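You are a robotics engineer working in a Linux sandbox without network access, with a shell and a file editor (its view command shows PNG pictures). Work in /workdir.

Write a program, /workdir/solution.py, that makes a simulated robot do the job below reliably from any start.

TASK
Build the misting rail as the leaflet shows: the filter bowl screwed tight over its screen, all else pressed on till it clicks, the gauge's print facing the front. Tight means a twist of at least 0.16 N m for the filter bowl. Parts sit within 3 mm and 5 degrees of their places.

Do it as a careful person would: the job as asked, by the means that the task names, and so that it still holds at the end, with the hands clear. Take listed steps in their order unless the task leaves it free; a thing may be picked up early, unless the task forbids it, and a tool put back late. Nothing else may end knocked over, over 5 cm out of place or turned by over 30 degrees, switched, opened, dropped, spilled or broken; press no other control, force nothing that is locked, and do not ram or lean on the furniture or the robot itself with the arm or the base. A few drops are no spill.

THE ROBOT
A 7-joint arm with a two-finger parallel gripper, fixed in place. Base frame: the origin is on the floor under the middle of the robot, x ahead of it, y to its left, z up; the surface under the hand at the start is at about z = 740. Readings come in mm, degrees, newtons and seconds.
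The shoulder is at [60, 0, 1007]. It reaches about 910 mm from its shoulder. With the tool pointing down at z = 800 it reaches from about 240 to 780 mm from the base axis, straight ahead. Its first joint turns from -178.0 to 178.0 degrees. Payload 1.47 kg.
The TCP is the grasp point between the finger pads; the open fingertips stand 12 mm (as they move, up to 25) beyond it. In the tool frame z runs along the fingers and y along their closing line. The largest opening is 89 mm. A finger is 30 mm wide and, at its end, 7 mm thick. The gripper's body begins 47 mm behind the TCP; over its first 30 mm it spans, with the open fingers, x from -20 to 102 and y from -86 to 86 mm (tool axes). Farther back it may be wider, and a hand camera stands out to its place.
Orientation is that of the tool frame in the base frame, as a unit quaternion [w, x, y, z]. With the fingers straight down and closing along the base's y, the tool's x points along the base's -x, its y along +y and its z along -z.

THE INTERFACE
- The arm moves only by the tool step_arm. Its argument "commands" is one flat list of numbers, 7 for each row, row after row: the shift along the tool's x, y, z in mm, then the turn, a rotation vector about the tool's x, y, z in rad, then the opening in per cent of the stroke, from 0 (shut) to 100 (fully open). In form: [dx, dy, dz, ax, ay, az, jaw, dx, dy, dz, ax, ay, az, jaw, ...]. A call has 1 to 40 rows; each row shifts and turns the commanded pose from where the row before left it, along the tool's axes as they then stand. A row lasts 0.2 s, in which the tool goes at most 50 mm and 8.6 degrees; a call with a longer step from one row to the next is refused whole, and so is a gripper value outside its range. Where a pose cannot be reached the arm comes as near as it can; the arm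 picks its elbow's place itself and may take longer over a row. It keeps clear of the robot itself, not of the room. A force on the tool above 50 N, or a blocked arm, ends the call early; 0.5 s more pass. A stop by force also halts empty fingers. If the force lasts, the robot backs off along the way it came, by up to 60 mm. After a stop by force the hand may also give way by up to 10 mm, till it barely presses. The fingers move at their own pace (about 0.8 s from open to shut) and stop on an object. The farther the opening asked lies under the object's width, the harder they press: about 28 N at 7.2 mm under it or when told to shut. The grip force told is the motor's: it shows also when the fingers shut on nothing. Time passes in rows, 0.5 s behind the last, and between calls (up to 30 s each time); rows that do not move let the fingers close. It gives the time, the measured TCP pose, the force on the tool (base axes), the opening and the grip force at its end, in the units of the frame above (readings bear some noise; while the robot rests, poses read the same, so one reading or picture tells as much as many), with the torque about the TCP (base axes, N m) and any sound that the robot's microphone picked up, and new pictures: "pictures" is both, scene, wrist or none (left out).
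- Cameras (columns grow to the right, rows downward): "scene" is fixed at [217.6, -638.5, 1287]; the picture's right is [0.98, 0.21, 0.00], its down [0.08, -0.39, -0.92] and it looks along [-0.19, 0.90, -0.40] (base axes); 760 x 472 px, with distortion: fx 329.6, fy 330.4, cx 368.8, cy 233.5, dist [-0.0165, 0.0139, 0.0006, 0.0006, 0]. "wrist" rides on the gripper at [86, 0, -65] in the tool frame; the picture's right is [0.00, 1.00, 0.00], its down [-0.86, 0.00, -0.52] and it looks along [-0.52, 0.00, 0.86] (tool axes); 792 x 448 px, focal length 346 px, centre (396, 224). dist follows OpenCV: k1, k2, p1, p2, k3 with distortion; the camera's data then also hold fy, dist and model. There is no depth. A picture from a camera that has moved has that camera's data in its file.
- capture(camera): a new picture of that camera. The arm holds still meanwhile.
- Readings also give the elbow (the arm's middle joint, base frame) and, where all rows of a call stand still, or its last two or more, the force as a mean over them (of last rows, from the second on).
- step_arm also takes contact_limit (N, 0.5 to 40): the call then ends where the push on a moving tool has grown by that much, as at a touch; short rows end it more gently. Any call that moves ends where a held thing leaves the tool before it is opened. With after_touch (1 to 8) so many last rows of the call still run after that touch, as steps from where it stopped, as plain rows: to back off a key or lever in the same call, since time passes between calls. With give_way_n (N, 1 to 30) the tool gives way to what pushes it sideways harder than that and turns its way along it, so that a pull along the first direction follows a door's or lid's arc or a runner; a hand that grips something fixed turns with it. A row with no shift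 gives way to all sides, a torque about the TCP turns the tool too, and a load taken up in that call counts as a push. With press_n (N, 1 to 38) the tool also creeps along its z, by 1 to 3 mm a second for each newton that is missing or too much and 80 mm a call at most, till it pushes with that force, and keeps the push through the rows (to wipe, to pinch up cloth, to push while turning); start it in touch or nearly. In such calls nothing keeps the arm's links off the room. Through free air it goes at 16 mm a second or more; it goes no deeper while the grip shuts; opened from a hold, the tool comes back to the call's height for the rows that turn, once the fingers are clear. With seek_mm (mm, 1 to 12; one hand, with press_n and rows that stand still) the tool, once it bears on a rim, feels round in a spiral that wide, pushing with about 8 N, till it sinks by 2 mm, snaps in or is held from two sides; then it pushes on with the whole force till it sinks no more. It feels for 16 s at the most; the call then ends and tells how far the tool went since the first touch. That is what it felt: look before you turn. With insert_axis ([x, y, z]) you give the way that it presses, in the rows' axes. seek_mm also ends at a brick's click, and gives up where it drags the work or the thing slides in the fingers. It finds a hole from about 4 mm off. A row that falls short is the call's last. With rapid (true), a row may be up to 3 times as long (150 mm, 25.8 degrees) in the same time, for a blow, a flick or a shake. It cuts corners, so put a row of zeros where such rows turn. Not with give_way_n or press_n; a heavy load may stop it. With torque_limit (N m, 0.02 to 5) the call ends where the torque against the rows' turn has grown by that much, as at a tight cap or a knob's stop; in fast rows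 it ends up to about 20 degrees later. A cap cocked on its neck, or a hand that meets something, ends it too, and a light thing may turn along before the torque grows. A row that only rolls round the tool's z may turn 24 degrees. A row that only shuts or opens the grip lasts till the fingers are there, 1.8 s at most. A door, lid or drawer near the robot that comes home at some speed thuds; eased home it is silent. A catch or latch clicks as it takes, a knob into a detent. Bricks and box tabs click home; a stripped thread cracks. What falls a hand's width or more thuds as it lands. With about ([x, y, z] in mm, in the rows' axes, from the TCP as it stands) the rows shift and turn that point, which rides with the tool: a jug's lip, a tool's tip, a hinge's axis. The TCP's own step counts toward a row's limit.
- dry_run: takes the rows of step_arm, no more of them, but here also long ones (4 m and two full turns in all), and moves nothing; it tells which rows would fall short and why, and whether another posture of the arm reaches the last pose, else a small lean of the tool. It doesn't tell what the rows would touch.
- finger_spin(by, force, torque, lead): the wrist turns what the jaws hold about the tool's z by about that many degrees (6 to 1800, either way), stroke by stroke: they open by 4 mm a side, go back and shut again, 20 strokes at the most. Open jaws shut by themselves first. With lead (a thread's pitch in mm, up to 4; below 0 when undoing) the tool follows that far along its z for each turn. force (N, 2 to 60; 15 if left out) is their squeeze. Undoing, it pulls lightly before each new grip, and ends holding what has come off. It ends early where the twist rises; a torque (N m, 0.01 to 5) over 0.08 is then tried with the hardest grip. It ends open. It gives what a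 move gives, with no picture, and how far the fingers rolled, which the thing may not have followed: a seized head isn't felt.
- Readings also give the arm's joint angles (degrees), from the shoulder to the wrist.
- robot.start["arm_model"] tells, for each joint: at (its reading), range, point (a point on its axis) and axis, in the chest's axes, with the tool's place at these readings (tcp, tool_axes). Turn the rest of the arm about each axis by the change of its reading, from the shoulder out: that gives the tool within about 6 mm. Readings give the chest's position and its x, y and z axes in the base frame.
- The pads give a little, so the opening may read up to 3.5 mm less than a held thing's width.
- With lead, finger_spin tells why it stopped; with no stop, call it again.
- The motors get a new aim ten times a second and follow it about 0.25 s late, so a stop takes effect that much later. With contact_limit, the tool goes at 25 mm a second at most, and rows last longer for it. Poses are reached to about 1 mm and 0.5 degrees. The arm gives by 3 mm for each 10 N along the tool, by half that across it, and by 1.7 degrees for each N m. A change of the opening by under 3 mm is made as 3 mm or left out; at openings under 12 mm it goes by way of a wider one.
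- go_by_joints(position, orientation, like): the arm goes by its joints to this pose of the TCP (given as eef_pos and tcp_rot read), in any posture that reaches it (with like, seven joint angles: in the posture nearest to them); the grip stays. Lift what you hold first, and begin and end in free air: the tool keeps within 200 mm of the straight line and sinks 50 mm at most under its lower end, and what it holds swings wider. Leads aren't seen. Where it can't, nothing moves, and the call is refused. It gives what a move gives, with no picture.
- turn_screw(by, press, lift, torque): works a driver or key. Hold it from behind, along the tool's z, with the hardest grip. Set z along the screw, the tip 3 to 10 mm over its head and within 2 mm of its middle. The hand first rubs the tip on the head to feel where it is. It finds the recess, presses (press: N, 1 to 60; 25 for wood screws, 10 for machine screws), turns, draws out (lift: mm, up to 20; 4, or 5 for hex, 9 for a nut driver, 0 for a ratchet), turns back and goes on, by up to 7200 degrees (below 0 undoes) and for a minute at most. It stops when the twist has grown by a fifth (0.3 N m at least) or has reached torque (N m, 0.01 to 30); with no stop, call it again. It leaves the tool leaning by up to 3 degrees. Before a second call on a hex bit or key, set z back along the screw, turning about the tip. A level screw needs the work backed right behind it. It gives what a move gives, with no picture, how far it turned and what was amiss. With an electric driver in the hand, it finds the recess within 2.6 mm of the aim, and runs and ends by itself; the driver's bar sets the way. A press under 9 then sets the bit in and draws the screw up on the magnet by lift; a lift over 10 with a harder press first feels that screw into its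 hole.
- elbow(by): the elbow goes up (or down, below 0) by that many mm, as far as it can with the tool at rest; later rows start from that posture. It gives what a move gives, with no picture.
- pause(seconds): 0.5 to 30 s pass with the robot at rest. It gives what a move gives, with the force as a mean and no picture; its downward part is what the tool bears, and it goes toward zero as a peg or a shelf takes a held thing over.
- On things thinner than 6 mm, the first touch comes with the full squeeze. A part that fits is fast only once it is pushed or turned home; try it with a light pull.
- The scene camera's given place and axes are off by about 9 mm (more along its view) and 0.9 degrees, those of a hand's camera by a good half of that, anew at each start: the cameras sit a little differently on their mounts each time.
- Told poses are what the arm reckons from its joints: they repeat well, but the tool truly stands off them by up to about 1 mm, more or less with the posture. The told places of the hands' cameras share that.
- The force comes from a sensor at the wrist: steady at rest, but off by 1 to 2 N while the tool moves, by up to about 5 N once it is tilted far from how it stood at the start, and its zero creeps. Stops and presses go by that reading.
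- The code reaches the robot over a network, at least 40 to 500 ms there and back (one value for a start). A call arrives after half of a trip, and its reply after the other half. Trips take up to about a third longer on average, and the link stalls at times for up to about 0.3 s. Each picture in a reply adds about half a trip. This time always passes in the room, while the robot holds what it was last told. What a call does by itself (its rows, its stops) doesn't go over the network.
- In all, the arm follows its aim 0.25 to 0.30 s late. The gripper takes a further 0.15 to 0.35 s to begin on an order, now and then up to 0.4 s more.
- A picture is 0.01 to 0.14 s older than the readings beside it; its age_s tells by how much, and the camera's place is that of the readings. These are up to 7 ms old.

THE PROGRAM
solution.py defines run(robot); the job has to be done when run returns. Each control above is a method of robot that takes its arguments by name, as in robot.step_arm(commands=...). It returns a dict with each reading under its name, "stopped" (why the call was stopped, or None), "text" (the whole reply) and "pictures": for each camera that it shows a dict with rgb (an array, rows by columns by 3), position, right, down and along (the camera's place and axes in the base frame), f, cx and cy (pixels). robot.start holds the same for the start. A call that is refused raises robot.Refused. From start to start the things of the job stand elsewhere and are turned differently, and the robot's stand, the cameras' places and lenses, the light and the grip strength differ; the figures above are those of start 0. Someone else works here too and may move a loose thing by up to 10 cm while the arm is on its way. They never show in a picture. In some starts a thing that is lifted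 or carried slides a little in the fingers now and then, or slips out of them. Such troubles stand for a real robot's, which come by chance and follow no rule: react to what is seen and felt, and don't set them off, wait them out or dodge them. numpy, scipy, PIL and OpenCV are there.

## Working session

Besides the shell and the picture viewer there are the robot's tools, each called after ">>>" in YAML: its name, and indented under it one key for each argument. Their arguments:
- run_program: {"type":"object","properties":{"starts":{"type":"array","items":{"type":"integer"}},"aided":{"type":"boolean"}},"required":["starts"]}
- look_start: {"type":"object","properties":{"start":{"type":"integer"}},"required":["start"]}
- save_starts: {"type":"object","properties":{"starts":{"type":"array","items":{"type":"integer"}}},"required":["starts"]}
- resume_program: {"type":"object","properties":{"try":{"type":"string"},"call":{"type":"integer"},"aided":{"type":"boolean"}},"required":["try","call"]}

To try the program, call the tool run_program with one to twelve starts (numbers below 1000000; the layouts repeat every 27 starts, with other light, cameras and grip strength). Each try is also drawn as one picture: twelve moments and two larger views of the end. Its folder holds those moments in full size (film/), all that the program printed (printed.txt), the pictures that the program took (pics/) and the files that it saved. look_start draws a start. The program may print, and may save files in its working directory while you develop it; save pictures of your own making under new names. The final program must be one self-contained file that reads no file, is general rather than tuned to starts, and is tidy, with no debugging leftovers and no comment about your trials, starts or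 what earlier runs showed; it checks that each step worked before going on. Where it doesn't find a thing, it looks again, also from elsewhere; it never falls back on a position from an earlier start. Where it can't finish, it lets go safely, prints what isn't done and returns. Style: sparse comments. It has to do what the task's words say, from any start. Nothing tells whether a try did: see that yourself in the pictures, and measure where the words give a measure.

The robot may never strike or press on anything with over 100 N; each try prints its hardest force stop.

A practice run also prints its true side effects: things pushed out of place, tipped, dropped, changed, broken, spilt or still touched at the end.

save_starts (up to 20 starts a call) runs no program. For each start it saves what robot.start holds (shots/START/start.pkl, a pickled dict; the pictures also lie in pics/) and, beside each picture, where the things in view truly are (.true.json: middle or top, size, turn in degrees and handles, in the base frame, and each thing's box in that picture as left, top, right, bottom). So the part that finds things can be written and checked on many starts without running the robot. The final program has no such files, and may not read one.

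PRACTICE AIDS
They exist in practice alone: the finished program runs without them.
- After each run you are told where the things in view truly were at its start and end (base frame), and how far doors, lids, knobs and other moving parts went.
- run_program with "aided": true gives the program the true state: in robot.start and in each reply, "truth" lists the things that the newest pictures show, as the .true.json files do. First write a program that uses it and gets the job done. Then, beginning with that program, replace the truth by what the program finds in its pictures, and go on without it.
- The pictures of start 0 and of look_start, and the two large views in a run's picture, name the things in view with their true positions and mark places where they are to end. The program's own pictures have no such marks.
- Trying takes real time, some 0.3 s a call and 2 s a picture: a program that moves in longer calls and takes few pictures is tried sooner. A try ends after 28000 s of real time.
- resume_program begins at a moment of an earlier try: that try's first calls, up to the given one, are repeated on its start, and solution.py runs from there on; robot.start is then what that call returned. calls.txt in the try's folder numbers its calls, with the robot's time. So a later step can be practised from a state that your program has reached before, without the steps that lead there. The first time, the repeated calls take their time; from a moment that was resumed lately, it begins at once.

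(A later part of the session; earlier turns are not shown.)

```bash
cd /workdir && cat src/4_arm.py src/5_grasps.py
```

```text
CAMERA_AT = np.array([86.0, 0.0, -65.0])
STROKE = 88.8


def tool_frame(yaw, lean=0.0):
    """Fingers down with the camera on the side of yaw; lean swings the fingers to that side."""
    return np.column_stack([heading(yaw), heading(yaw - 90), -UP]) @ turn([0.0, lean, 0.0])


def hand_spheres(opening, width=None):
    """Spheres (x, y, z, radius) around the hand, while it goes from an opening to a width."""
    tip, half = fingertip(opening if width is None else width), opening / 2
    spheres = [(-44, 0, -108, 29), (92, 0, -81, 31), (55, 0, -110, 20), (0, 0, -72, 31), (0, 0, -195, 54)]
    for side in (-1, 1):
        spheres += [(x, side * (half + y), tip, 0) for x in (-15, 15) for y in (0, 7)]
        spheres += [(x, side * (half + 3.5), tip - 3.5, 3.5) for x in (-11.5, -4, 4, 11.5)]
        spheres += [(x * (15.5 - r), side * (half + r), tip - back, r)
                    for back, r in ((11, 4.5), (21, 6), (33, 7.5)) for x in (-1, 0, 1)]
        spheres += [(x, side * (half + 13), tip - 49, 13) for x in (-5, 5)]
        spheres += [(0, side * (44 + 0.27 * opening), tip - 70, 22), (0, side * 28, -72, 31),
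                    (0, side * 22, -108, 38), (0, side * 12, -150, 47)]
    return np.array(spheres, float)


def part_spheres(part):
    spheres = []
    for r, low, high in part.shape.bulk:
        inset = min(0.6 * r, (high - low) / 2)
        for z in np.linspace(low + inset, high - inset, int((high - low) / 12) + 2):
            spheres.append((*(part.foot + z * part.axis), np.hypot(r, inset)))
    return np.array(spheres)


def placed(spheres, pos, rot):
    return pos[:, None] + spheres[:, :3] @ rot.transpose(0, 2, 1)


def clearance(centres, radii, solids, cap=40.0):
    """The least gap from each set of spheres to the solids."""
    least = np.full(len(centres), cap)
    if len(centres):
        middle = centres.mean(0)
        spread = norm(centres - middle).max(0) + radii
        for solid in solids:
            near = solid.distance(middle) < spread + cap
            if near.any():
                least = np.minimum(least, (solid.distance(centres[:, near]) - radii[near]).min(1))
    return least


class Kinematics:
    """The arm's model, for many postures at once."""

    def __init__(self, start):
        model, chest = start['arm_model'], np.array(start['chest position'])
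        self.zero, self.limits = np.array(model['at']), np.array(model['range'])
        self.points, self.axes = np.array(model['point']) + chest, unit(np.array(model['axis']))
        self.tcp, self.tool = np.array(model['tcp']) + chest, np.array(model['tool_axes']).T
        self.shoulder = self.points[1]

    def forward(self, joints):
        """The tool's place and frame, and each joint's place and axis."""
        rot, shift = np.tile(np.eye(3), (len(joints), 1, 1)), np.zeros((len(joints), 3))
        points, axes = [], []
        for angle, point, axis in zip(np.radians(joints - self.zero).T, self.points, self.axes):
            points.append(rot @ point + shift)
            axes.append(rot @ axis)
            cross = np.cross(np.eye(3), axis)
            angle = angle[:, None, None]
            rot = rot @ (np.eye(3) + np.sin(angle) * cross + (1 - np.cos(angle)) * (cross @ cross))
            shift = points[-1] - rot @ point
        return rot @ self.tcp + shift, rot @ self.tool, np.stack(points, 1), np.stack(axes, 1)

    def natural(self, pos, rot):
        """Elbow-up postures from which to look for these poses."""
        joints = np.tile([0.0, 15, 0, 95, 0, 70, 0], (len(pos), 1))
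        joints[:, 0] = bearing(pos - 200 * rot[:, :, 2] - self.shoulder)
        left = self.forward(joints)[1].transpose(0, 2, 1) @ rot
        joints[:, 6] = np.degrees(np.arctan2(left[:, 1, 0] - left[:, 0, 1], left[:, 0, 0] + left[:, 1, 1]))
        return joints

    def solve(self, pos, rot, near=None):
        """Postures for the poses, and what each costs in comfort (inf if out of reach)."""
        joints = self.natural(pos, rot) if near is None else np.array(np.broadcast_to(near, (len(pos), 7)))
        solved, busy = np.zeros(len(pos), bool), np.arange(len(pos))
        for _ in range(30):
            if not len(busy):
                break
            at, facing, points, axes = self.forward(joints[busy])
            error = np.hstack([(pos[busy] - at) / 300,
                               Rotation.from_matrix(rot[busy] @ facing.transpose(0, 2, 1)).as_rotvec()])
            slope = np.concatenate([np.cross(axes, at[:, None] - points) / 300, axes], 2)
            step = (slope @ np.linalg.solve(slope.transpose(0, 2, 1) @ slope + 5e-4 * np.eye(6),
                                            error[..., None]))[..., 0]
            step *= np.minimum(1, 0.35 / np.maximum(np.abs(step).max(1), 1e-9))[:, None]
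            joints[busy] = np.clip(joints[busy] + np.degrees(step), *self.limits.T)
            done = norm(error) < 5e-4
            solved[busy[done]] = True
            busy = busy[~done]
        wrist = self.forward(joints)[2][:, 5] - self.shoulder
        room = np.minimum(joints - self.limits[:, 0], self.limits[:, 1] - joints).min(1)
        solved &= (room > 6) & (norm(wrist) < 645) & (norm(wrist[:, :2]) > 140)
        solved &= norm((pos - self.shoulder)[:, :2]) > 220
        cost = (np.maximum(30 - room, 0) / 12 + np.maximum(norm(wrist) - 615, 0) / 20
                + (joints[:, 4] / 75) ** 2 + (joints[:, 2] / 60) ** 2)
        return joints, np.where(solved, cost, np.inf)

    def spheres(self, joints, hand):
        """Centres and radii of spheres around the forearm, the wrist and the hand."""
        pos, rot, points, axes = self.forward(joints)
        wrist, across = points[:, 5], axes[:, 5]
        back = axes[:, 4] * np.sign(((points[:, 3] - wrist) * axes[:, 4]).sum(1))[:, None]
        links = [(wrist + side * across, 48) for side in (-70, -25, 25, 70)]
        links += [(wrist + up * back + side * across, 52) for up in (70, 140) for side in (-45, 45)]
        links += [(wrist + 230 * back, 65), (points[:, 3], 80), (pos - 247 * rot[:, :, 2], 54)]
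        centres = np.concatenate([placed(hand, pos, rot), np.stack([at for at, _ in links], 1)], 1)
        return centres, np.r_[hand[:, 3], [radius for _, radius in links]]

    def gaps(self, joints, hand, solids):
        """The least gap from the arm and the given hand spheres to the solids and the bench."""
        centres, radii = self.spheres(joints, hand)
        return np.minimum(clearance(centres, radii, solids), (centres[..., 2] - radii).min(1) - BENCH)

    def reach_down(self, height):
        """How far from the shoulder the tool can point straight down at this height."""
        radii = np.arange(500.0, 800.0, 2.0)
        pos = [*self.shoulder[:2], height] + radii[:, None] * heading(0.0)
        return radii[np.isfinite(self.solve(pos, np.tile(tool_frame(0.0), (len(pos), 1, 1)))[1])].max()

    def radius(self, points):
        return norm((points - self.shoulder)[..., :2])


class Arm:
    """Moves the robot and keeps its latest readings; held is the gripped part in the tool frame."""

    def __init__(self, robot):
        self.robot, self.kin, self.camera = robot, Kinematics(robot.start), Camera()
        self.held, self.held_width, self.clicks = None, 0.0, 0
        self.note(robot.start)
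        self.jaw = min(100.0, 100 * self.opening / STROKE)

    def note(self, reply):
        self.pos, self.rot = np.array(reply['eef_pos'], float), quaternion_frame(reply['tcp_rot'])
        self.joints, self.opening = np.array(reply['joint angles'], float), reply['gripper_width']
        self.force = np.array(reply.get('mean force', reply['ft_force']), float)
        self.clicks += any(word in str(reply.get('heard')) for word in ('snap', 'click'))
        if self.held and self.opening < self.held_width - 6:
            kind, self.held = self.held.kind, None
            raise Trouble(f'the {kind} left the fingers')
        return reply

    def call(self, control, **arguments):
        try:
            return self.note(getattr(self.robot, control)(**arguments))
        except self.robot.Refused as refusal:
            raise Trouble(f'{control} was refused: {refusal}') from None

    def send(self, rows, **options):
        return self.call('step_arm', commands=[float(value) for row in rows for value in (*row, self.jaw)], **options)

    def rest(self, rows=2, **options):
        return self.send(np.zeros((rows, 6)), **options)

    def look(self):
        return View(self.rest(pictures='wrist'), self.camera)

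    def open(self, opening):
        self.held, self.jaw = None, float(np.clip(100 * opening / STROKE, 0, 100))
        self.rest(1)
        self.rest()

    def shut(self):
        self.open(0.0)

    def rows_to(self, pos, rot, stride):
        shift, spin = pos - self.pos, turn_between(self.rot, rot)
        count = int(min(36, max(norm(shift) / stride, norm(spin) / 6) + 1))
        return [(*(shift @ self.rot @ turn(spin * i / count) / count), *np.radians(spin / count))
                for i in range(count)]

    def glide(self, pos, rot=None, stride=15.0):
        """Goes straight to the pose through free air."""
        rows = self.rows_to(pos, self.rot if rot is None else rot, stride)
        reply = self.send(rows + [np.zeros(6)] * 3)
        if reply['stopped']:
            self.rest()
            raise Trouble(reply['stopped'])

    def home_in(self, pos, rot):
        """Glides to the pose and takes out what error is left."""
        for _ in range(3):
            self.glide(pos, rot)
            if norm(pos - self.pos) < 0.3:
                break

    def feel(self, pos, limit=4.0, stride=4.0):
        """Goes towards pos and stops at a touch; tells whether there was one."""
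        reply = self.send(self.rows_to(pos, self.rot, stride), contact_limit=limit)
        self.rest()
        return bool(reply['stopped'])

    def bear(self, force, zero, until=lambda: False):
        """Goes up or down, giving way sideways, till the tool bears down with that force."""
        for _ in range(25):
            push = self.force - zero
            if until() or (abs(push[2] - force) < 1.2 and norm(push[:2]) < 2.5):
                break
            step = np.clip([0.35, 0.35, 0.8] * (push - force * UP), (-2.5, -2.5, -3), (2.5, 2.5, 10))
            self.send([(*(step @ self.rot), 0, 0, 0), np.zeros(6), np.zeros(6)])

    def spheres(self):
        hand = hand_spheres(self.opening)
        return np.vstack([hand, part_spheres(self.held)]) if self.held else hand

    def raised(self, joints):
        """Postures above this one, some of them drawn in as well."""
        pos, rot = self.kin.forward(joints[None])[:2]
        inward = -heading(bearing(pos[0] - self.kin.shoulder))
        moves = np.array([up * UP + back * inward for up, back in
                          ((40, 0), (90, 0), (160, 0), (50, 50), (110, 70), (190, 110), (290, 180), (290, 40))])
        found, cost = self.kin.solve(pos + moves, np.repeat(rot, len(moves), 0), joints)
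        return list(found[np.isfinite(cost)])

    def route(self, goal, solids):
        """Postures to pass so that turning the joints evenly keeps clear of everything."""
        spheres, stops = self.spheres(), [self.joints, goal]
        ends = self.kin.forward(np.array(stops))[0]
        end_gaps = self.kin.gaps(np.array(stops), spheres, solids)
        firsts, lasts = self.raised(self.joints), self.raised(goal)
        stops += firsts + lasts
        clear = {}

        def is_clear(leg):
            if leg not in clear:
                a, b = stops[leg[0]], stops[leg[1]]
                path = np.linspace(a, b, int(np.abs((b - a) * [2, 2, 1, 2, 1, 1, 0.6]).max() / 2) + 3)
                away = norm(self.kin.forward(path)[0][:, None] - ends)
                needed = np.minimum((np.minimum(0.6 * end_gaps, end_gaps - 1) + 0.2 * away).min(1), 22)
                clear[leg] = (self.kin.gaps(path, spheres, solids) >= needed).all()
            return clear[leg]

        outs = [()] + [(i,) for i in range(2, 2 + len(firsts))]
        ins = [()] + [(i,) for i in range(2 + len(firsts), len(stops))]
        ways = [(0, *a, *b, 1) for a in outs for b in ins]
        ways.sort(key=lambda way: sum(10 + norm(stops[i] - stops[j]) for i, j in zip(way, way[1:])))
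        for way in ways:
            if all(is_clear(leg) for leg in zip(way, way[1:])):
                return [stops[i] for i in way[1:]]
        raise Trouble('no clear way for the arm')

    def swing(self, goal):
        """Turns the joints to the goal, in halves where the tool would stray far from a line."""
        path, rots = self.kin.forward(np.linspace(self.joints, goal, 15))[:2]
        stray = norm(path - np.linspace(path[0], path[-1], 15)).max()
        if stray > 120 or path[:, 2].min() < min(path[0, 2], path[-1, 2]) - 25:
            self.swing((self.joints + goal) / 2)
            self.swing(goal)
            return
        orientation = np.roll(Rotation.from_matrix(rots[-1]).as_quat(), 1)
        reply = self.call('go_by_joints', position=path[-1].tolist(), orientation=orientation.tolist(),
                          like=goal.tolist())
        if reply['stopped']:
            self.rest()
            raise Trouble(reply['stopped'])

    def travel(self, goal, solids):
        for stop in self.route(goal, solids):
            self.swing(stop)

    def viewpoints(self, target, distance, solids):
        """Postures from which the camera sees the target, their comfort costs and their tool frames."""
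        rots = np.array([tool_frame(yaw, lean) for yaw in range(0, 360, 15) for lean in (-20, 0, 20, 40, 60)])
        sight = rots @ turn([0.0, -24.0, 0.0])[:, 2]
        pos = target - distance * sight - rots @ CAMERA_AT
        joints, cost = self.kin.solve(pos, rots)
        cost[self.kin.gaps(joints, self.spheres(), solids) < 20] = np.inf
        line = target - sight[:, None] * np.arange(50, distance, 10.0)[:, None]
        cost += 3 * (clearance(line, np.full(line.shape[1], 14.0), solids) < 0)
        good = np.isfinite(cost)
        return joints[good], cost[good], rots[good], sight[good]


ROLLS = turn(np.arange(0.0, 360.0, 10.0)[:, None] * UP)
SPARE = 12.0
LIFT = 45.0


class Hold:
    """A way to have a part in the fingers; part is given in the tool frame."""

    def __init__(self, part, width, cost=0.0):
        self.part, self.width, self.cost = part, width, cost
        self.skew = abs(part.axis[1]) > 0.3
        self.lean = np.degrees(np.arctan2(part.axis[0], -part.axis[2]))

    def tool_pose(self, part, roll=np.eye(3)):
        rot = part.rot @ roll @ self.part.rot.T
        return part.foot - rot @ self.part.foot, rot


@functools.cache
def holds(kind):
    """For each lean the firmest hold, and shallower ones that keep the fingers off the bench."""
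    shape = SHAPES[kind]
    width, low, high = shape.grip
    tip, found = fingertip(width), []
    corners = np.array([[-15, 0, tip], [15, 0, tip]])
    spots = np.array([(x, 0, tip - depth) for x in range(-14, 15) for depth in range(-14, 28)])
    for lean in range(-180, 180, 15):
        rot = turn([0.0, 180.0 - lean, 0.0])
        axis, side = rot[:, 2], rot[:, 0] * np.sign(rot[2, 0])
        feet = spots - axis * (low + high) / 2
        line = feet[:, None] + np.linspace(low, high, 21)[:, None] * axis
        inside = np.minimum(15 - np.abs(line[..., 0]), np.minimum(tip - line[..., 2], line[..., 2] - tip + 34))
        contact = np.clip(inside / 4, 0, 1).mean(1) * (high - low)
        cost = 12 / np.maximum(contact, 0.1) + norm(spots - [0, 0, tip - 10]) / 20
        top = feet[:, 2] + min(z * axis[2] - r * abs(axis[0]) for r, z in shape.profile)
        cost[(top < -38) | (contact < 4)] = np.inf
        along, across = ((corners - feet[:, None]) @ direction for direction in (axis, side))
        past_end = -along.min(1) if axis[2] < 0 else along.max(1) - shape.length
        past_side = across.max(1) - shape.radius
        picks = set()
        for end_room, side_room in itertools.product((-99, 2.5), (-99, 2.5, 6)):
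            allowed = np.where((past_end <= -end_room) & (past_side <= -side_room), cost, np.inf)
            if np.isfinite(allowed.min()):
                picks.add(allowed.argmin())
        found += [Hold(Part(kind, feet[i], rot), width, cost[i]) for i in sorted(picks)]
    return found + ([] if 'riser' in kind else skew_holds(kind))


def skew_holds(kind):
    """Holds across the ends or corners of a lying part, good only to fetch it nearer."""
    shape, found = SHAPES[kind], []
    for lean, skew in itertools.product(range(-45, 61, 15), np.arange(22.5, 360, 22.5)):
        level, up = turn([0.0, -lean, 0.0])[:, 0], -turn([0.0, -lean, 0.0])[:, 2]
        along, across, _ = heading(skew)
        axis = along * level + [0, across, 0]
        width = shape.length * abs(across) + 2 * shape.radius * abs(along)
        corner = np.array([-15 * np.sign(lean), 0, fingertip(min(width, 2 * shape.radius))])
        rise = min(shape.radius - 2.5, 12)
        reach = np.clip(rise / np.tan(np.radians(max(abs(lean), 1))), 0, 30) - rise * np.tan(np.radians(abs(lean)))
        middle = corner + rise * up + np.sign(lean) * reach / 2 * level
        if skew != 180:
            part = Part(kind, middle - axis * shape.length / 2, np.column_stack([np.cross(up, axis), up, axis]))
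            found.append(Hold(part, width, 5 if abs(along) < 0.1 or abs(across) < 0.5 else 7))
    return found


def way_out(rot):
    """The most upward direction in which open fingers slide off a part."""
    closing = rot[..., 1]
    return unit(UP - closing * closing[..., 2:])


def crowding(gap, blocked):
    return np.where(gap > 1, 4 * (np.maximum(14 - gap, 0) / 12) ** 2, blocked)


def grasp_costs(kin, part, ways, obstacles, rolls=ROLLS):
    """For each hold and roll about the part's axis: a cost, and the posture just above the grasp.

    obstacles are pairs of a solid and the cost of being blocked by it.
    """
    poses = [hold.tool_pose(part, rolls) for hold in ways]
    hands = [hand_spheres(hold.width + SPARE, hold.width) for hold in ways]
    centres, radii = np.concatenate([placed(hand, *pose) for hand, pose in zip(hands, poses)]), hands[0][:, 3]
    pos, rot = (np.concatenate(column) for column in zip(*poses))
    floor = (centres[..., 2] - radii - np.minimum(radii / 4, 8)).min(1) - BENCH
    sideways = np.repeat([0.03 if hold.skew else 0.5 for hold in ways], len(rolls))
    left = np.flatnonzero((floor > 1.5) & (np.abs(rot[:, 2, 1]) < sideways))
    cost, above = np.full(len(pos), np.inf), np.zeros((len(pos), 7))
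    joints, cost[left] = kin.solve(pos[left], rot[left])
    joints, left = joints[np.isfinite(cost[left])], left[np.isfinite(cost[left])]
    if len(left):
        out = way_out(rot[left])
        above[left], strain = kin.solve(pos[left] + LIFT * out, rot[left], joints)
        cost[left] = np.maximum(cost[left], strain)
        links, link_radii = kin.spheres(joints, hands[0][:0])
        cost[left[(links[..., 2] - link_radii).min(1) < BENCH + 10]] = np.inf
        for solid, blocked in obstacles:
            gaps = [clearance(centres[left] + rise * out[:, None], radii, [solid], 14)
                    for rise in np.linspace(0, LIFT, 4)]
            cost[left] += crowding(np.min([*gaps, clearance(links, link_radii + 6, [solid], 14)], 0), blocked)
    return cost.reshape(len(ways), -1), above.reshape(len(ways), -1, 7)


def fitting_cost(hold):
    """What counts against fitting a part in this hold; the bowl is screwed on straight from above."""
    if hold.skew or abs(hold.lean) > (3 if 'bowl' in hold.part.kind else 100):
        return np.inf
    return abs(hold.lean) / 45 + 1.5 * (hold.lean < -25)
```

```bash
cd /workdir && cat src/6_bench.py
```

```text
# The leaflet's steps: the part, its station, and its height over the manifold.
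STEPS = (('filter screen', 0, 8), ('filter bowl', 0, 1), ('valve wheel', 1, 0), ('pressure gauge', 2, 0),
         ('short riser', 4, 0), ('short riser', 5, 0), ('long riser', 3, 0), ('long riser', 6, 0),
         ('orange nozzle', 4, 55), ('orange nozzle', 5, 55), ('blue nozzle', 3, 95), ('blue nozzle', 6, 95))
MOVABLE = 25.0


class Bench:
    """What is known of the things on the bench, and the plans that follow from it."""

    def __init__(self, kin):
        self.kin = kin
        self.leaflets, self.rail, self.strip, self.clutter = [], None, None, None
        self.loose, self.doubted, self.done = [], [], 0
        self.spots, self.border = np.zeros((0, 3)), None

    def seat(self, step):
        kind, station, height = STEPS[step]
        return Part(kind, self.rail.stations[station].foot + height * UP, self.rail.rot)

    def fitted(self):
        return [self.seat(step) for step in range(self.done)]

    def top(self, station):
        """The uppermost thing at a station."""
        return [self.rail.stations[station],
                *(self.seat(step) for step in range(self.done) if STEPS[step][1] == station)][-1]

    def fixed(self):
        rail = self.rail.solids + self.fitted() if self.rail else []
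        return self.leaflets + rail + ([self.strip] if self.strip else [])

    def solids(self, but=None):
        return self.fixed() + [p for p in self.loose if p is not but] + ([self.clutter] if self.clutter else [])

    def obstacles(self, but=None, loose=np.inf):
        return ([(solid, np.inf) for solid in self.fixed()] + [(self.clutter, 12.0)]
                + [(part, loose) for part in self.loose if part is not but])

    def missing(self):
        kinds = [kind for kind, _, _ in STEPS[self.done:]]
        return [kind for kind in dict.fromkeys(kinds) if kinds.count(kind) > sum(p.kind == kind for p in self.loose)]

    def adopt(self, views, centre, radius, unusual):
        """Takes the missing parts that the views show into the list of loose ones."""
        blocks = self.leaflets + [self.rail.plate, self.rail.body, self.rail.inlet]
        found, strip = find_parts(views, self.missing(), centre, radius, blocks, self.loose + self.fitted(), unusual)
        self.strip = strip or self.strip
        found = [(merit - 0.06 * sum(p.kind == part.kind and norm(p.middle - part.middle) < 15 for p in self.doubted),
                  part) for merit, part in found]
        for merit, part in sorted(found, key=lambda f: -f[0]):
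            spheres = part_spheres(part)
            apart = clearance(spheres[None, :, :3], spheres[:, 3], self.loose)[0] > -5
            if merit > 0.41 and apart and part.kind in self.missing():
                self.loose.append(part)

    def chart(self, views):
        """Notes the clutter, and the bare spots among the kit's things where a part may be set down."""
        self.clutter = Clutter(views, self.fixed() + self.loose)
        corners = [self.rail.plate.corners()] + [p.middle + 25 * heading(np.arange(0.0, 360, 45)) for p in self.loose]
        corners += [self.strip.corners()] if self.strip else []
        self.border = ConvexHull(np.vstack(corners)[:, :2]).equations
        ground = Ground(views, BENCH, self.leaflets)
        bare = (ground.merged('plain') > 0.45) & (ground.count > 0)
        for thing in self.loose + [self.rail.plate]:
            bare |= thing.distance(ground.points) < 25
        points = ground.points[::4, ::4][ndimage.distance_transform_edt(bare)[::4, ::4] * ground.CELL > 30]
        self.spots = points[self.inland(points) > 12]

    def inland(self, points):
        """How far the points lie inside the area that the kit covers."""
        return -(points[..., :2] @ self.border[:, :2].T + self.border[:, 2]).max(-1)

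    def free_spots(self, part, keep_off=()):
        """A few roomy spots in easy reach, the best first."""
        spots, radius = self.spots, self.kin.radius(self.spots)
        room = np.min([solid.distance(spots + height * UP) for solid in [*self.solids(part), *keep_off]
                       for height in (5, 60)], 0)
        merit = (np.minimum(room, 75) + np.minimum(self.inland(spots), 40) / 2 - norm(spots - part.foot) / 40
                 - np.maximum(np.abs(radius - 500) - 90, 0) / 3)
        chosen = []
        for i in np.argsort(-merit):
            if room[i] > 32 and len(chosen) < 4 and all(norm(spots[i] - spot) > 50 for spot in chosen):
                chosen.append(spots[i])
        return chosen

    def plan(self, part, seat=None, keep_off=()):
        """How to take a part to its seat, or without one just out of the way.

        Gives the hold, its roll and posture at the part, and where to set the part down for another grip.
        """
        ways = holds(part.kind)
        firmness = np.array([hold.cost for hold in ways])

        def costs(pose):
            return grasp_costs(self.kin, pose, ways, self.obstacles(part))[0]

        source, above = grasp_costs(self.kin, part, ways, self.obstacles(part, MOVABLE))
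        source, plans = source + firmness[:, None], []
        ending = np.where([hold.skew for hold in ways], np.inf, 0.0)[:, None]
        if seat:
            ending = costs(seat) + np.array([fitting_cost(hold) for hold in ways])[:, None]
            plans.append((source + (ending if 'gauge' in part.kind else ending.min(1, keepdims=True)), None))
        for spot in self.free_spots(part, keep_off):
            if any(total.min() < source.min() + (9 if stop else 6) for total, stop in plans):
                break
            axes = [UP] + ([] if part.axis[2] > 0.9 else list(heading(np.arange(0.0, 360.0, 60.0))))
            stops = [resting(part.kind, spot, axis) for axis in axes]
            there = np.array([costs(stop).min(1) for stop in stops])
            again = there + firmness
            onward = 2 + (again + ending.min(1)).min(1)
            onward = np.minimum(onward, 2 + (again[:, None] + there + onward[:, None]).min((1, 2)))
            plans += [(source + (cost + rest)[:, None], stop) for stop, cost, rest in zip(stops, there, onward)]
        plans = [plan for plan in plans if np.isfinite(plan[0].min())]
        if not plans:
            raise Trouble(f'there is no way to take the {part.kind}')
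        total, stop = min(plans, key=lambda plan: plan[0].min())
        way, roll = np.unravel_index(total.argmin(), total.shape)
        return ways[way], ROLLS[roll], above[way, roll], stop

    def plan_slide(self, reach):
        """The shift that brings the filter head within reach, and the space that the manifold sweeps."""
        rail, line = self.rail, np.arange(-160.0, 161.0, 5.0)
        shifts = np.stack([*np.meshgrid(line, line), np.zeros((len(line),) * 2)], -1).reshape(-1, 3)
        shifts = shifts[self.kin.radius(rail.stations[0].foot + shifts) < reach]
        edge = [(x, y, -30) for x in np.linspace(-167, 177, 24) for y in (-40, 40)]
        edge += [(x, y, -30) for x in (-167, 177) for y in (-20, 0, 20)] + [(-183, 0, -18)]
        edge = rail.origin + np.array(edge) @ rail.rot.T
        swept = (edge + shifts[:, None, None] * np.linspace(0.2, 1, 7)[:, None, None]).reshape(len(shifts), -1, 3)
        cost = norm(shifts) / 15 + np.maximum(self.kin.radius(rail.stations[-1].foot + shifts) - reach, 0) / 15
        cost += np.maximum(-self.inland(edge + shifts[:, None]).min(1) - 10, 0) / 3
        for solid in self.leaflets + [self.clutter] + ([self.strip] if self.strip else []):
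            gap = solid.distance(swept).min(1)
            cost += np.where(gap > min(8, solid.distance(edge).min()), np.maximum(20 - gap, 0) / 5, 60)
        gaps = [part.distance(swept).min(1) for part in self.loose]
        cost += sum(6.0 * (gap < 22) for gap in gaps)
        if cost.min() >= 60:
            raise Trouble('the manifold cannot be drawn nearer')
        best = cost.argmin()
        shift = shifts[best] @ rail.rot
        area = Block(rail.origin, rail.rot, rail.plate.low + np.minimum(shift, 0), rail.plate.high + np.maximum(shift, 0))
        return shifts[best], [part for part, gap in zip(self.loose, gaps) if gap[best] < 22], area
```

```bash
cd /workdir && cat src/7_job.py
```

```text
TIGHT = 0.22
PROBES = [np.zeros(3)] + [r * heading(a) for r, n in ((2.2, 6), (4.2, 10)) for a in np.arange(0, 360, 360 / n)]


class Job:
    def __init__(self, robot):
        self.arm = Arm(robot)
        self.kin = self.arm.kin
        self.bench = Bench(self.kin)
        self.last_seen = None

    # Looking

    def sweep(self, first, last):
        """Pictures of a sector of the bench, from above and then looking outwards."""
        stops = [(yaw, 490, 1190, 31) for yaw in np.arange(first, last + 1, 30.0)]
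        stops += [(yaw, 560, 1250, 56) for yaw in np.arange(last - 8, first - 1, -16.0)]
        views = []
        for yaw, radius, height, lean in stops:
            rot = tool_frame(yaw, lean)
            pos = [*self.kin.shoulder[:2], height] + radius * heading(yaw) - rot @ CAMERA_AT
            with contextlib.suppress(Trouble):
                self.arm.travel(self.kin.solve(pos[None], rot[None])[0][0], self.bench.solids())
                views.append(self.arm.look())
        return views

    def look_at(self, targets, distance, solids):
        """A picture of each target, steeply from above and each from another side."""
        views = []
        for target in targets:
            joints, cost, rots, sights = self.arm.viewpoints(target, distance, solids)
            cost = cost + 20 * np.maximum(sights[:, 2] + 0.85, 0) + norm(joints - self.arm.joints) / 300
            cost += sum(2 * np.maximum(rots[:, :, 1] @ view.tool_rot[:, 1] + 0.3, 0) for view in views)
            for goal in joints[cost.argsort()[:4]]:
                with contextlib.suppress(Trouble):
                    self.arm.travel(goal, solids)
                    views.append(self.arm.look())
                    break
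        return views

    def survey(self):
        arm, bench, views = self.arm, self.bench, []
        low_things = Block(np.zeros(3), np.eye(3), (-2000, -2000, 0), (2000, 2000, BENCH + 125))
        arm.open(STROKE)
        for sector in ((-10, 110), (-70, 140)):
            views += self.sweep(*sector)
            arm.camera.balance(views)
            bench.leaflets = find_leaflets(views)
            rough = find_rail(views, bench.leaflets)
            if rough:
                close = self.look_at([rough.stations[i].foot for i in (1, 4, 2)], 260, bench.leaflets + [low_things])
                bench.rail = align_rail(close, rough, 14, calibrate=True) if close else None
            if bench.rail:
                break
        else:
            raise Trouble('the manifold was not found')
        bench.adopt(views + close, bench.rail.origin, 750, unusual=False)
        bench.chart(views + close)
        close += self.look_at([bench.rail.stations[i].foot for i in (5, 0, 3)], 165, bench.solids())
        bench.rail = align_rail(close, bench.rail, 5, calibrate=True) or bench.rail
        if bench.missing():
            views += close + self.sweep(-25, 125)
            bench.adopt(views, bench.rail.origin, 750, unusual=False)
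            bench.chart(views)

    def locate_rail(self):
        bench = self.bench
        for distance, reach in ((200, 14), (300, 22)):
            views = self.look_at([bench.top(i).middle for i in (1, 4)], distance, bench.solids())
            rail = align_rail(views, bench.rail, reach) if views else None
            if rail:
                bench.rail = rail
                return
        raise Trouble('the manifold is not where it was')

    def find(self, kind):
        """A loose part of this kind; one that is lost is looked for nearby, then everywhere."""
        bench = self.bench
        for sector in (None, (-10, 110), (-55, 155)):
            if any(part.kind == kind for part in bench.loose):
                break
            self.arm.open(STROKE if self.arm.pos[2] > BENCH + 160 else self.arm.opening)
            if sector:
                bench.adopt(self.sweep(*sector), bench.rail.origin, 900, unusual=True)
            elif self.last_seen is not None:
                spot = np.array([*self.last_seen[:2], BENCH])
                high = Block(spot, np.eye(3), (-160, -160, 0), (160, 160, 125))
                bench.adopt(self.look_at([spot] * 3, 330, bench.solids() + [high]), spot, 260, unusual=True)
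        parts = [part for part in bench.loose if part.kind == kind]
        if not parts:
            raise Trouble(f'the {kind} was not found')
        ways = holds(kind)
        return min(parts, key=lambda part: grasp_costs(self.kin, part, ways, bench.obstacles(part))[0].min())

    def replace(self, part, seen):
        self.bench.loose[self.bench.loose.index(part)] = seen
        return seen

    def lose(self, part):
        self.bench.loose.remove(part)
        self.bench.doubted.append(part)
        self.last_seen = part.middle
        raise Trouble(f'the {part.kind} is not where it was seen')

    def inspect_gauge(self, gauge):
        views = self.look_at([gauge.middle] * 2, 170, self.bench.solids())
        merit, seen = best_rest(views, [gauge], 12, self.bench.fixed())
        if merit < 0.28:
            self.lose(gauge)
        return self.replace(gauge, read_dial(views, seen))

    # Handling

    def approach(self, above, opening):
        if opening < self.arm.opening:
            self.arm.open(opening)
        self.arm.travel(above, self.bench.solids())
        self.arm.open(opening)

    def lower(self, pos, rot, slack):
        """Goes down onto a grasp; tells whether it got there."""
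        arm = self.arm
        arm.home_in(pos + 0.7 * LIFT * way_out(rot), rot)
        if arm.feel(pos):
            arm.glide(arm.pos + way_out(rot))
        return norm(arm.pos - pos) < slack

    def rise(self):
        self.arm.glide(self.arm.pos + LIFT * (UP if self.arm.held else way_out(self.arm.rot)), stride=8)

    def take(self, part, seat=None, keep_off=()):
        """Picks a part up; gives its hold, and where to set it down if it cannot go to its seat yet."""
        arm, bench = self.arm, self.bench
        if seat and part.kind == 'pressure gauge' and part.axis[2] > 0.9:
            part = self.inspect_gauge(part)
        for _ in range(5):
            hold, roll, above, stop = bench.plan(part, seat, keep_off)
            blockers = [other for other in bench.loose if other is not part
                        and np.isinf(grasp_costs(self.kin, part, [hold], [(other, np.inf)], roll[None])[0].min())]
            if blockers:
                self.move_aside(blockers[0], [self.corridor(part, above), *keep_off])
                continue
            self.approach(above, hold.width + SPARE)
            merit, seen = sight(arm.look(), part, 14, bench.fixed())
            if merit < 0.28:
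                self.lose(part)
            near = norm(seen.middle - part.middle) < 5 and norm(turn_between(seen.rot, part.rot)) < 10
            part = self.replace(part, seen)
            if near:
                break
        else:
            raise Trouble(f'no grasp of the {part.kind} was found')
        if not self.lower(*hold.tool_pose(part, roll), slack=3):
            self.lose(part)
        arm.shut()
        narrowest = min(hold.width, part.shape.grip[0], part.shape.length) if hold.skew else hold.width
        if not narrowest - 4 < arm.opening < hold.width + 3:
            arm.open(hold.width + SPARE)
            self.lose(part)
        bench.loose.remove(part)
        self.last_seen = part.middle
        held = part.within(arm.pos, arm.rot)
        if not hold.skew:
            held = held.nudged([0, -held.middle[1], 0], np.degrees(np.cross(held.axis, held.axis * [1, 0, 1])))
        arm.held, arm.held_width = held, narrowest
        self.rise()
        return Hold(Part(part.kind, hold.part.foot, hold.part.rot @ roll.T), hold.width), stop

    def corridor(self, part, joints):
        """The space between a part and the wrist that reaches for it."""
        wrist = self.kin.forward(joints[None])[2][0, 5] - part.middle
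        return Block(part.middle, turn(bearing(wrist) * UP), (-50, -90, -100), (norm(wrist[:2]) + 80, 90, 200))

    def move_aside(self, part, keep_off):
        self.set_down(*self.take(part, None, keep_off))

    def carry(self, hold, goal, rolls=ROLLS):
        """Brings the held part above a goal; gives the goal as rolled to suit the hand."""
        cost, above = grasp_costs(self.kin, goal, [hold], self.bench.obstacles(), rolls)
        cost = cost[0] + norm(above[0] - self.arm.joints) / 300
        if not np.isfinite(cost.min()):
            raise Trouble(f'the {goal.kind} cannot be brought to its place')
        self.arm.travel(above[0, cost.argmin()], self.bench.solids())
        self.last_seen = goal.middle
        return Part(goal.kind, goal.foot, goal.rot @ rolls[cost.argmin()])

    def check_held(self, view):
        merit, held = sight_held(view, self.arm.held)
        if merit > 0.33:
            self.arm.held = held

    def aim(self, goal, height):
        """Puts the held part right over the goal."""
        rot = goal.rot @ self.arm.held.rot.T
        self.arm.home_in(goal.foot + height * UP - rot @ self.arm.held.foot, rot)

    def let_go(self, zero):
        self.arm.bear(0.5, zero)
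        self.arm.open(self.arm.opening + SPARE)
        self.rise()

    def set_down(self, hold, stop):
        arm = self.arm
        stop = self.carry(hold, stop)
        if not hold.skew:
            self.check_held(arm.look())
        self.aim(stop, 15)
        zero = arm.force
        arm.feel(arm.pos - 24 * UP, limit=3)
        self.bench.loose.append(resting(stop.kind, arm.held.carried(arm.pos, arm.rot).middle, stop.axis))
        self.let_go(zero)

    # Fitting

    def sight_support(self, station):
        """Where the thing that takes the held part stands, against where it was expected."""
        arm, bench = self.arm, self.bench
        support, start = bench.top(station), arm.pos
        level = np.cross(arm.rot[:, 1], UP)
        for aside in (0, -30, 30):
            pos = start + aside * level
            joints, cost = self.kin.solve(pos[None], arm.rot[None], arm.joints)
            if aside and (np.isinf(cost[0]) or self.kin.gaps(joints, arm.spheres(), bench.solids())[0] < 4):
                continue
            if aside:
                arm.glide(pos)
            view = arm.look()
            self.check_held(view)
            screens = [arm.held.carried(view.tool_pos, view.tool_rot)]
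            if outline(view, support, screens)[2] > 0.6:
                merit, shift = match(view, support, 6, screens)
                if merit and merit > 0.3:
                    return settle([view], slid(view, support, shift), screens, (3, 2, 1.5)).foot - support.foot, view
        raise Trouble('the place on the manifold cannot be seen')

    def seat_held(self, seat, clear, slack):
        """Lowers the held part onto its place, feeling round for it if need be; gives the force at rest."""
        arm = self.arm

        def height():
            return arm.held.carried(arm.pos, arm.rot).foot[2] - seat.foot[2]

        for probe in PROBES:
            self.aim(seat.nudged(probe), clear)
            zero = arm.force
            arm.feel(arm.pos - (clear + 3) * UP, limit=3)
            arm.bear(5, zero, lambda: height() < -4)
            if height() < slack:
                return zero
            arm.bear(0, zero)
            arm.glide(arm.pos + (clear - height()) * UP)
        raise Trouble(f'the {seat.kind} does not go onto its place')

    def press_home(self, zero, force):
        """Presses till a click; tells whether there was one."""
        arm = self.arm
        clicks, lowest = arm.clicks, arm.pos[2] - 4
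        arm.bear(force, zero, lambda: arm.clicks > clicks or arm.pos[2] < lowest)
        return arm.clicks > clicks

    def press_on_top(self, seat):
        """Presses a part home with the shut fingers."""
        arm = self.arm
        tips = [Hold(Part(seat.kind, [0, 0, fingertip(0)] + rot @ [-15 * np.sign(lean) / 2, 0, -seat.shape.length], rot), 0.0)
                for lean in (0, 15, -15, 30, -30) for rot in [turn([0.0, 180.0 - lean, 0.0])]]
        cost, above = grasp_costs(self.kin, seat, tips, self.bench.obstacles())
        cost += [[abs(hold.lean) / 5] for hold in tips] + norm(above - arm.joints) / 300
        way, roll = np.unravel_index(cost.argmin(), cost.shape)
        if np.isinf(cost.min()):
            return False
        pos, rot = tips[way].tool_pose(seat, ROLLS[roll])
        arm.shut()
        arm.travel(above[way, roll], self.bench.solids() + [seat])
        arm.home_in(pos + 12 * UP, rot)
        zero, clicks = arm.force, arm.clicks
        if arm.feel(pos - 6 * UP):
            self.press_home(zero, 36)
            arm.bear(0, zero)
        self.rise()
        return arm.clicks > clicks

    def screw_tight(self):
        """Screws the bowl down from where it rests on its thread; tells whether it is tight and home."""
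        arm = self.arm
        start, arm.held, tight = arm.pos[2], None, False
        for _ in range(4):
            reply = arm.call('finger_spin', by=700, force=15, torque=TIGHT, lead=2)
            arm.jaw = 100 * arm.opening / STROKE
            tight = 'torque asked' in str(reply['stopped'])
            if tight:
                break
        self.rise()
        return tight

    def fit(self, hold):
        arm, bench = self.arm, self.bench
        kind, station, _ = STEPS[bench.done]
        seat, support = bench.seat(bench.done), bench.top(station)
        clear = support.foot[2] + support.shape.length - seat.foot[2] + 5
        raised = max(clear + 12 - LIFT, 0) * UP
        keyed = kind == 'pressure gauge'
        seat = self.carry(hold, seat.nudged(raised), ROLLS[:1] if keyed else ROLLS).nudged(-raised)
        offset, view = self.sight_support(station)
        if keyed:
            pose = view.tool_pos, view.tool_rot
            arm.held = read_dial([view], arm.held.carried(*pose)).within(*pose)
        seat, clicks = seat.nudged(offset), arm.clicks
        zero = self.seat_held(seat, clear, 10 if kind == 'filter bowl' else 5)
        if kind == 'filter bowl':
            home = self.screw_tight()
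        elif kind == 'filter screen':
            self.press_home(zero, 9)
            self.let_go(zero)
            home = True
        else:
            home = arm.clicks > clicks or self.press_home(zero, 30)
            self.let_go(zero)
            home = home or self.press_on_top(seat)
        if not home:
            bench.loose.append(seat)
            raise Trouble(f'the {kind} did not go home')
        bench.done += 1

    def draw_rail_nearer(self):
        """Slides the manifold till the hand can stand straight over the filter head."""
        arm, bench = self.arm, self.bench
        reach = self.kin.reach_down(RAIL_TOP + 110)
        if self.kin.radius(bench.rail.stations[0].foot) < reach - 3:
            return
        shift, blockers, area = bench.plan_slide(reach - 12)
        for part in blockers:
            self.move_aside(part, [area])
        rail, width = bench.rail, 42.0
        hand, options = hand_spheres(width + 2 * SPARE, width), []
        others = [solid for solid in bench.solids() if solid not in rail.solids]
        for along, way, lean in itertools.product(range(-100, 121, 20), (0, 180), (0, -15, 15, -30, 30)):
            rot = tool_frame(rail.pose[2] + way, lean)
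            pos = rail.origin + along * rail.rot[:, 0] - (23 - 0.25 * abs(lean)) * UP - fingertip(width) * rot[:, 2]
            poses = np.array([pos + LIFT * UP, pos, pos + shift / 2, pos + shift, pos + shift + LIFT * UP])
            joints, cost = self.kin.solve(poses, np.tile(rot, (len(poses), 1, 1)))
            gap = clearance(*self.kin.spheres(joints, hand), others).min()
            options.append((cost.max() + abs(along) / 10 + abs(lean) / 15 + crowding(gap - 4, np.inf), joints[0], pos, rot))
        cost, above, pos, rot = min(options, key=lambda option: option[0])
        if np.isinf(cost):
            raise Trouble('the manifold cannot be gripped')
        self.approach(above, width + 2 * SPARE)
        zero = arm.force
        if not self.lower(pos, rot, slack=4):
            raise Trouble('the fingers did not get round the manifold')
        arm.shut()
        start = arm.pos
        if abs(arm.opening - width) < 6:
            for _ in range(3):
                if norm((start + shift - arm.pos)[:2]) > 3:
                    arm.glide(arm.pos + (start + shift - arm.pos) * [1, 1, 0], stride=4)
                    arm.bear(0, zero)
            bench.rail = Rail(*(rail.pose + (arm.pos - start) * [1, 1, 0]))
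        arm.open(width + 2 * SPARE)
        self.rise()
        self.locate_rail()
        if self.kin.radius(bench.rail.stations[0].foot) > reach - 3:
            raise Trouble('the filter head is still too far')

    def next_step(self):
        bench = self.bench
        if bench.done == 0:
            self.draw_rail_nearer()
        for _ in range(4):
            hold, stop = self.take(self.find(STEPS[bench.done][0]), bench.seat(bench.done))
            if stop is None:
                return self.fit(hold)
            self.set_down(hold, stop)
        raise Trouble('no grip was found in which to fit the part')

    def recover(self):
        """Backs off, and sets down what is still held."""
        arm = self.arm
        with contextlib.suppress(Trouble):
            arm.rest()
            arm.feel(arm.pos + LIFT * UP, limit=12)
        if arm.held:
            hold, part = Hold(arm.held, arm.held_width), arm.held.carried(arm.pos, arm.rot)
            axes = [UP, *heading(np.arange(0.0, 360.0, 60.0))]
            for spot, axis in itertools.product(self.bench.free_spots(part), axes):
                with contextlib.suppress(Trouble):
                    if arm.held:
                        self.set_down(hold, resting(part.kind, spot, axis))

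    def build(self):
        self.survey()
        setbacks = 0
        while self.bench.done < len(STEPS):
            try:
                self.next_step()
                setbacks = 0
            except Trouble as trouble:
                print(f'{STEPS[self.bench.done][0]}: {trouble}')
                self.recover()
                setbacks += 1
                if setbacks == 6:
                    raise


def run(robot):
    job = Job(robot)
    try:
        job.build()
    except Trouble as trouble:
        print(f'Stopped: {trouble}. Not fitted:', ', '.join(kind for kind, _, _ in STEPS[job.bench.done:]))
    with contextlib.suppress(Trouble):
        job.arm.glide(job.arm.pos + 60 * UP)
```

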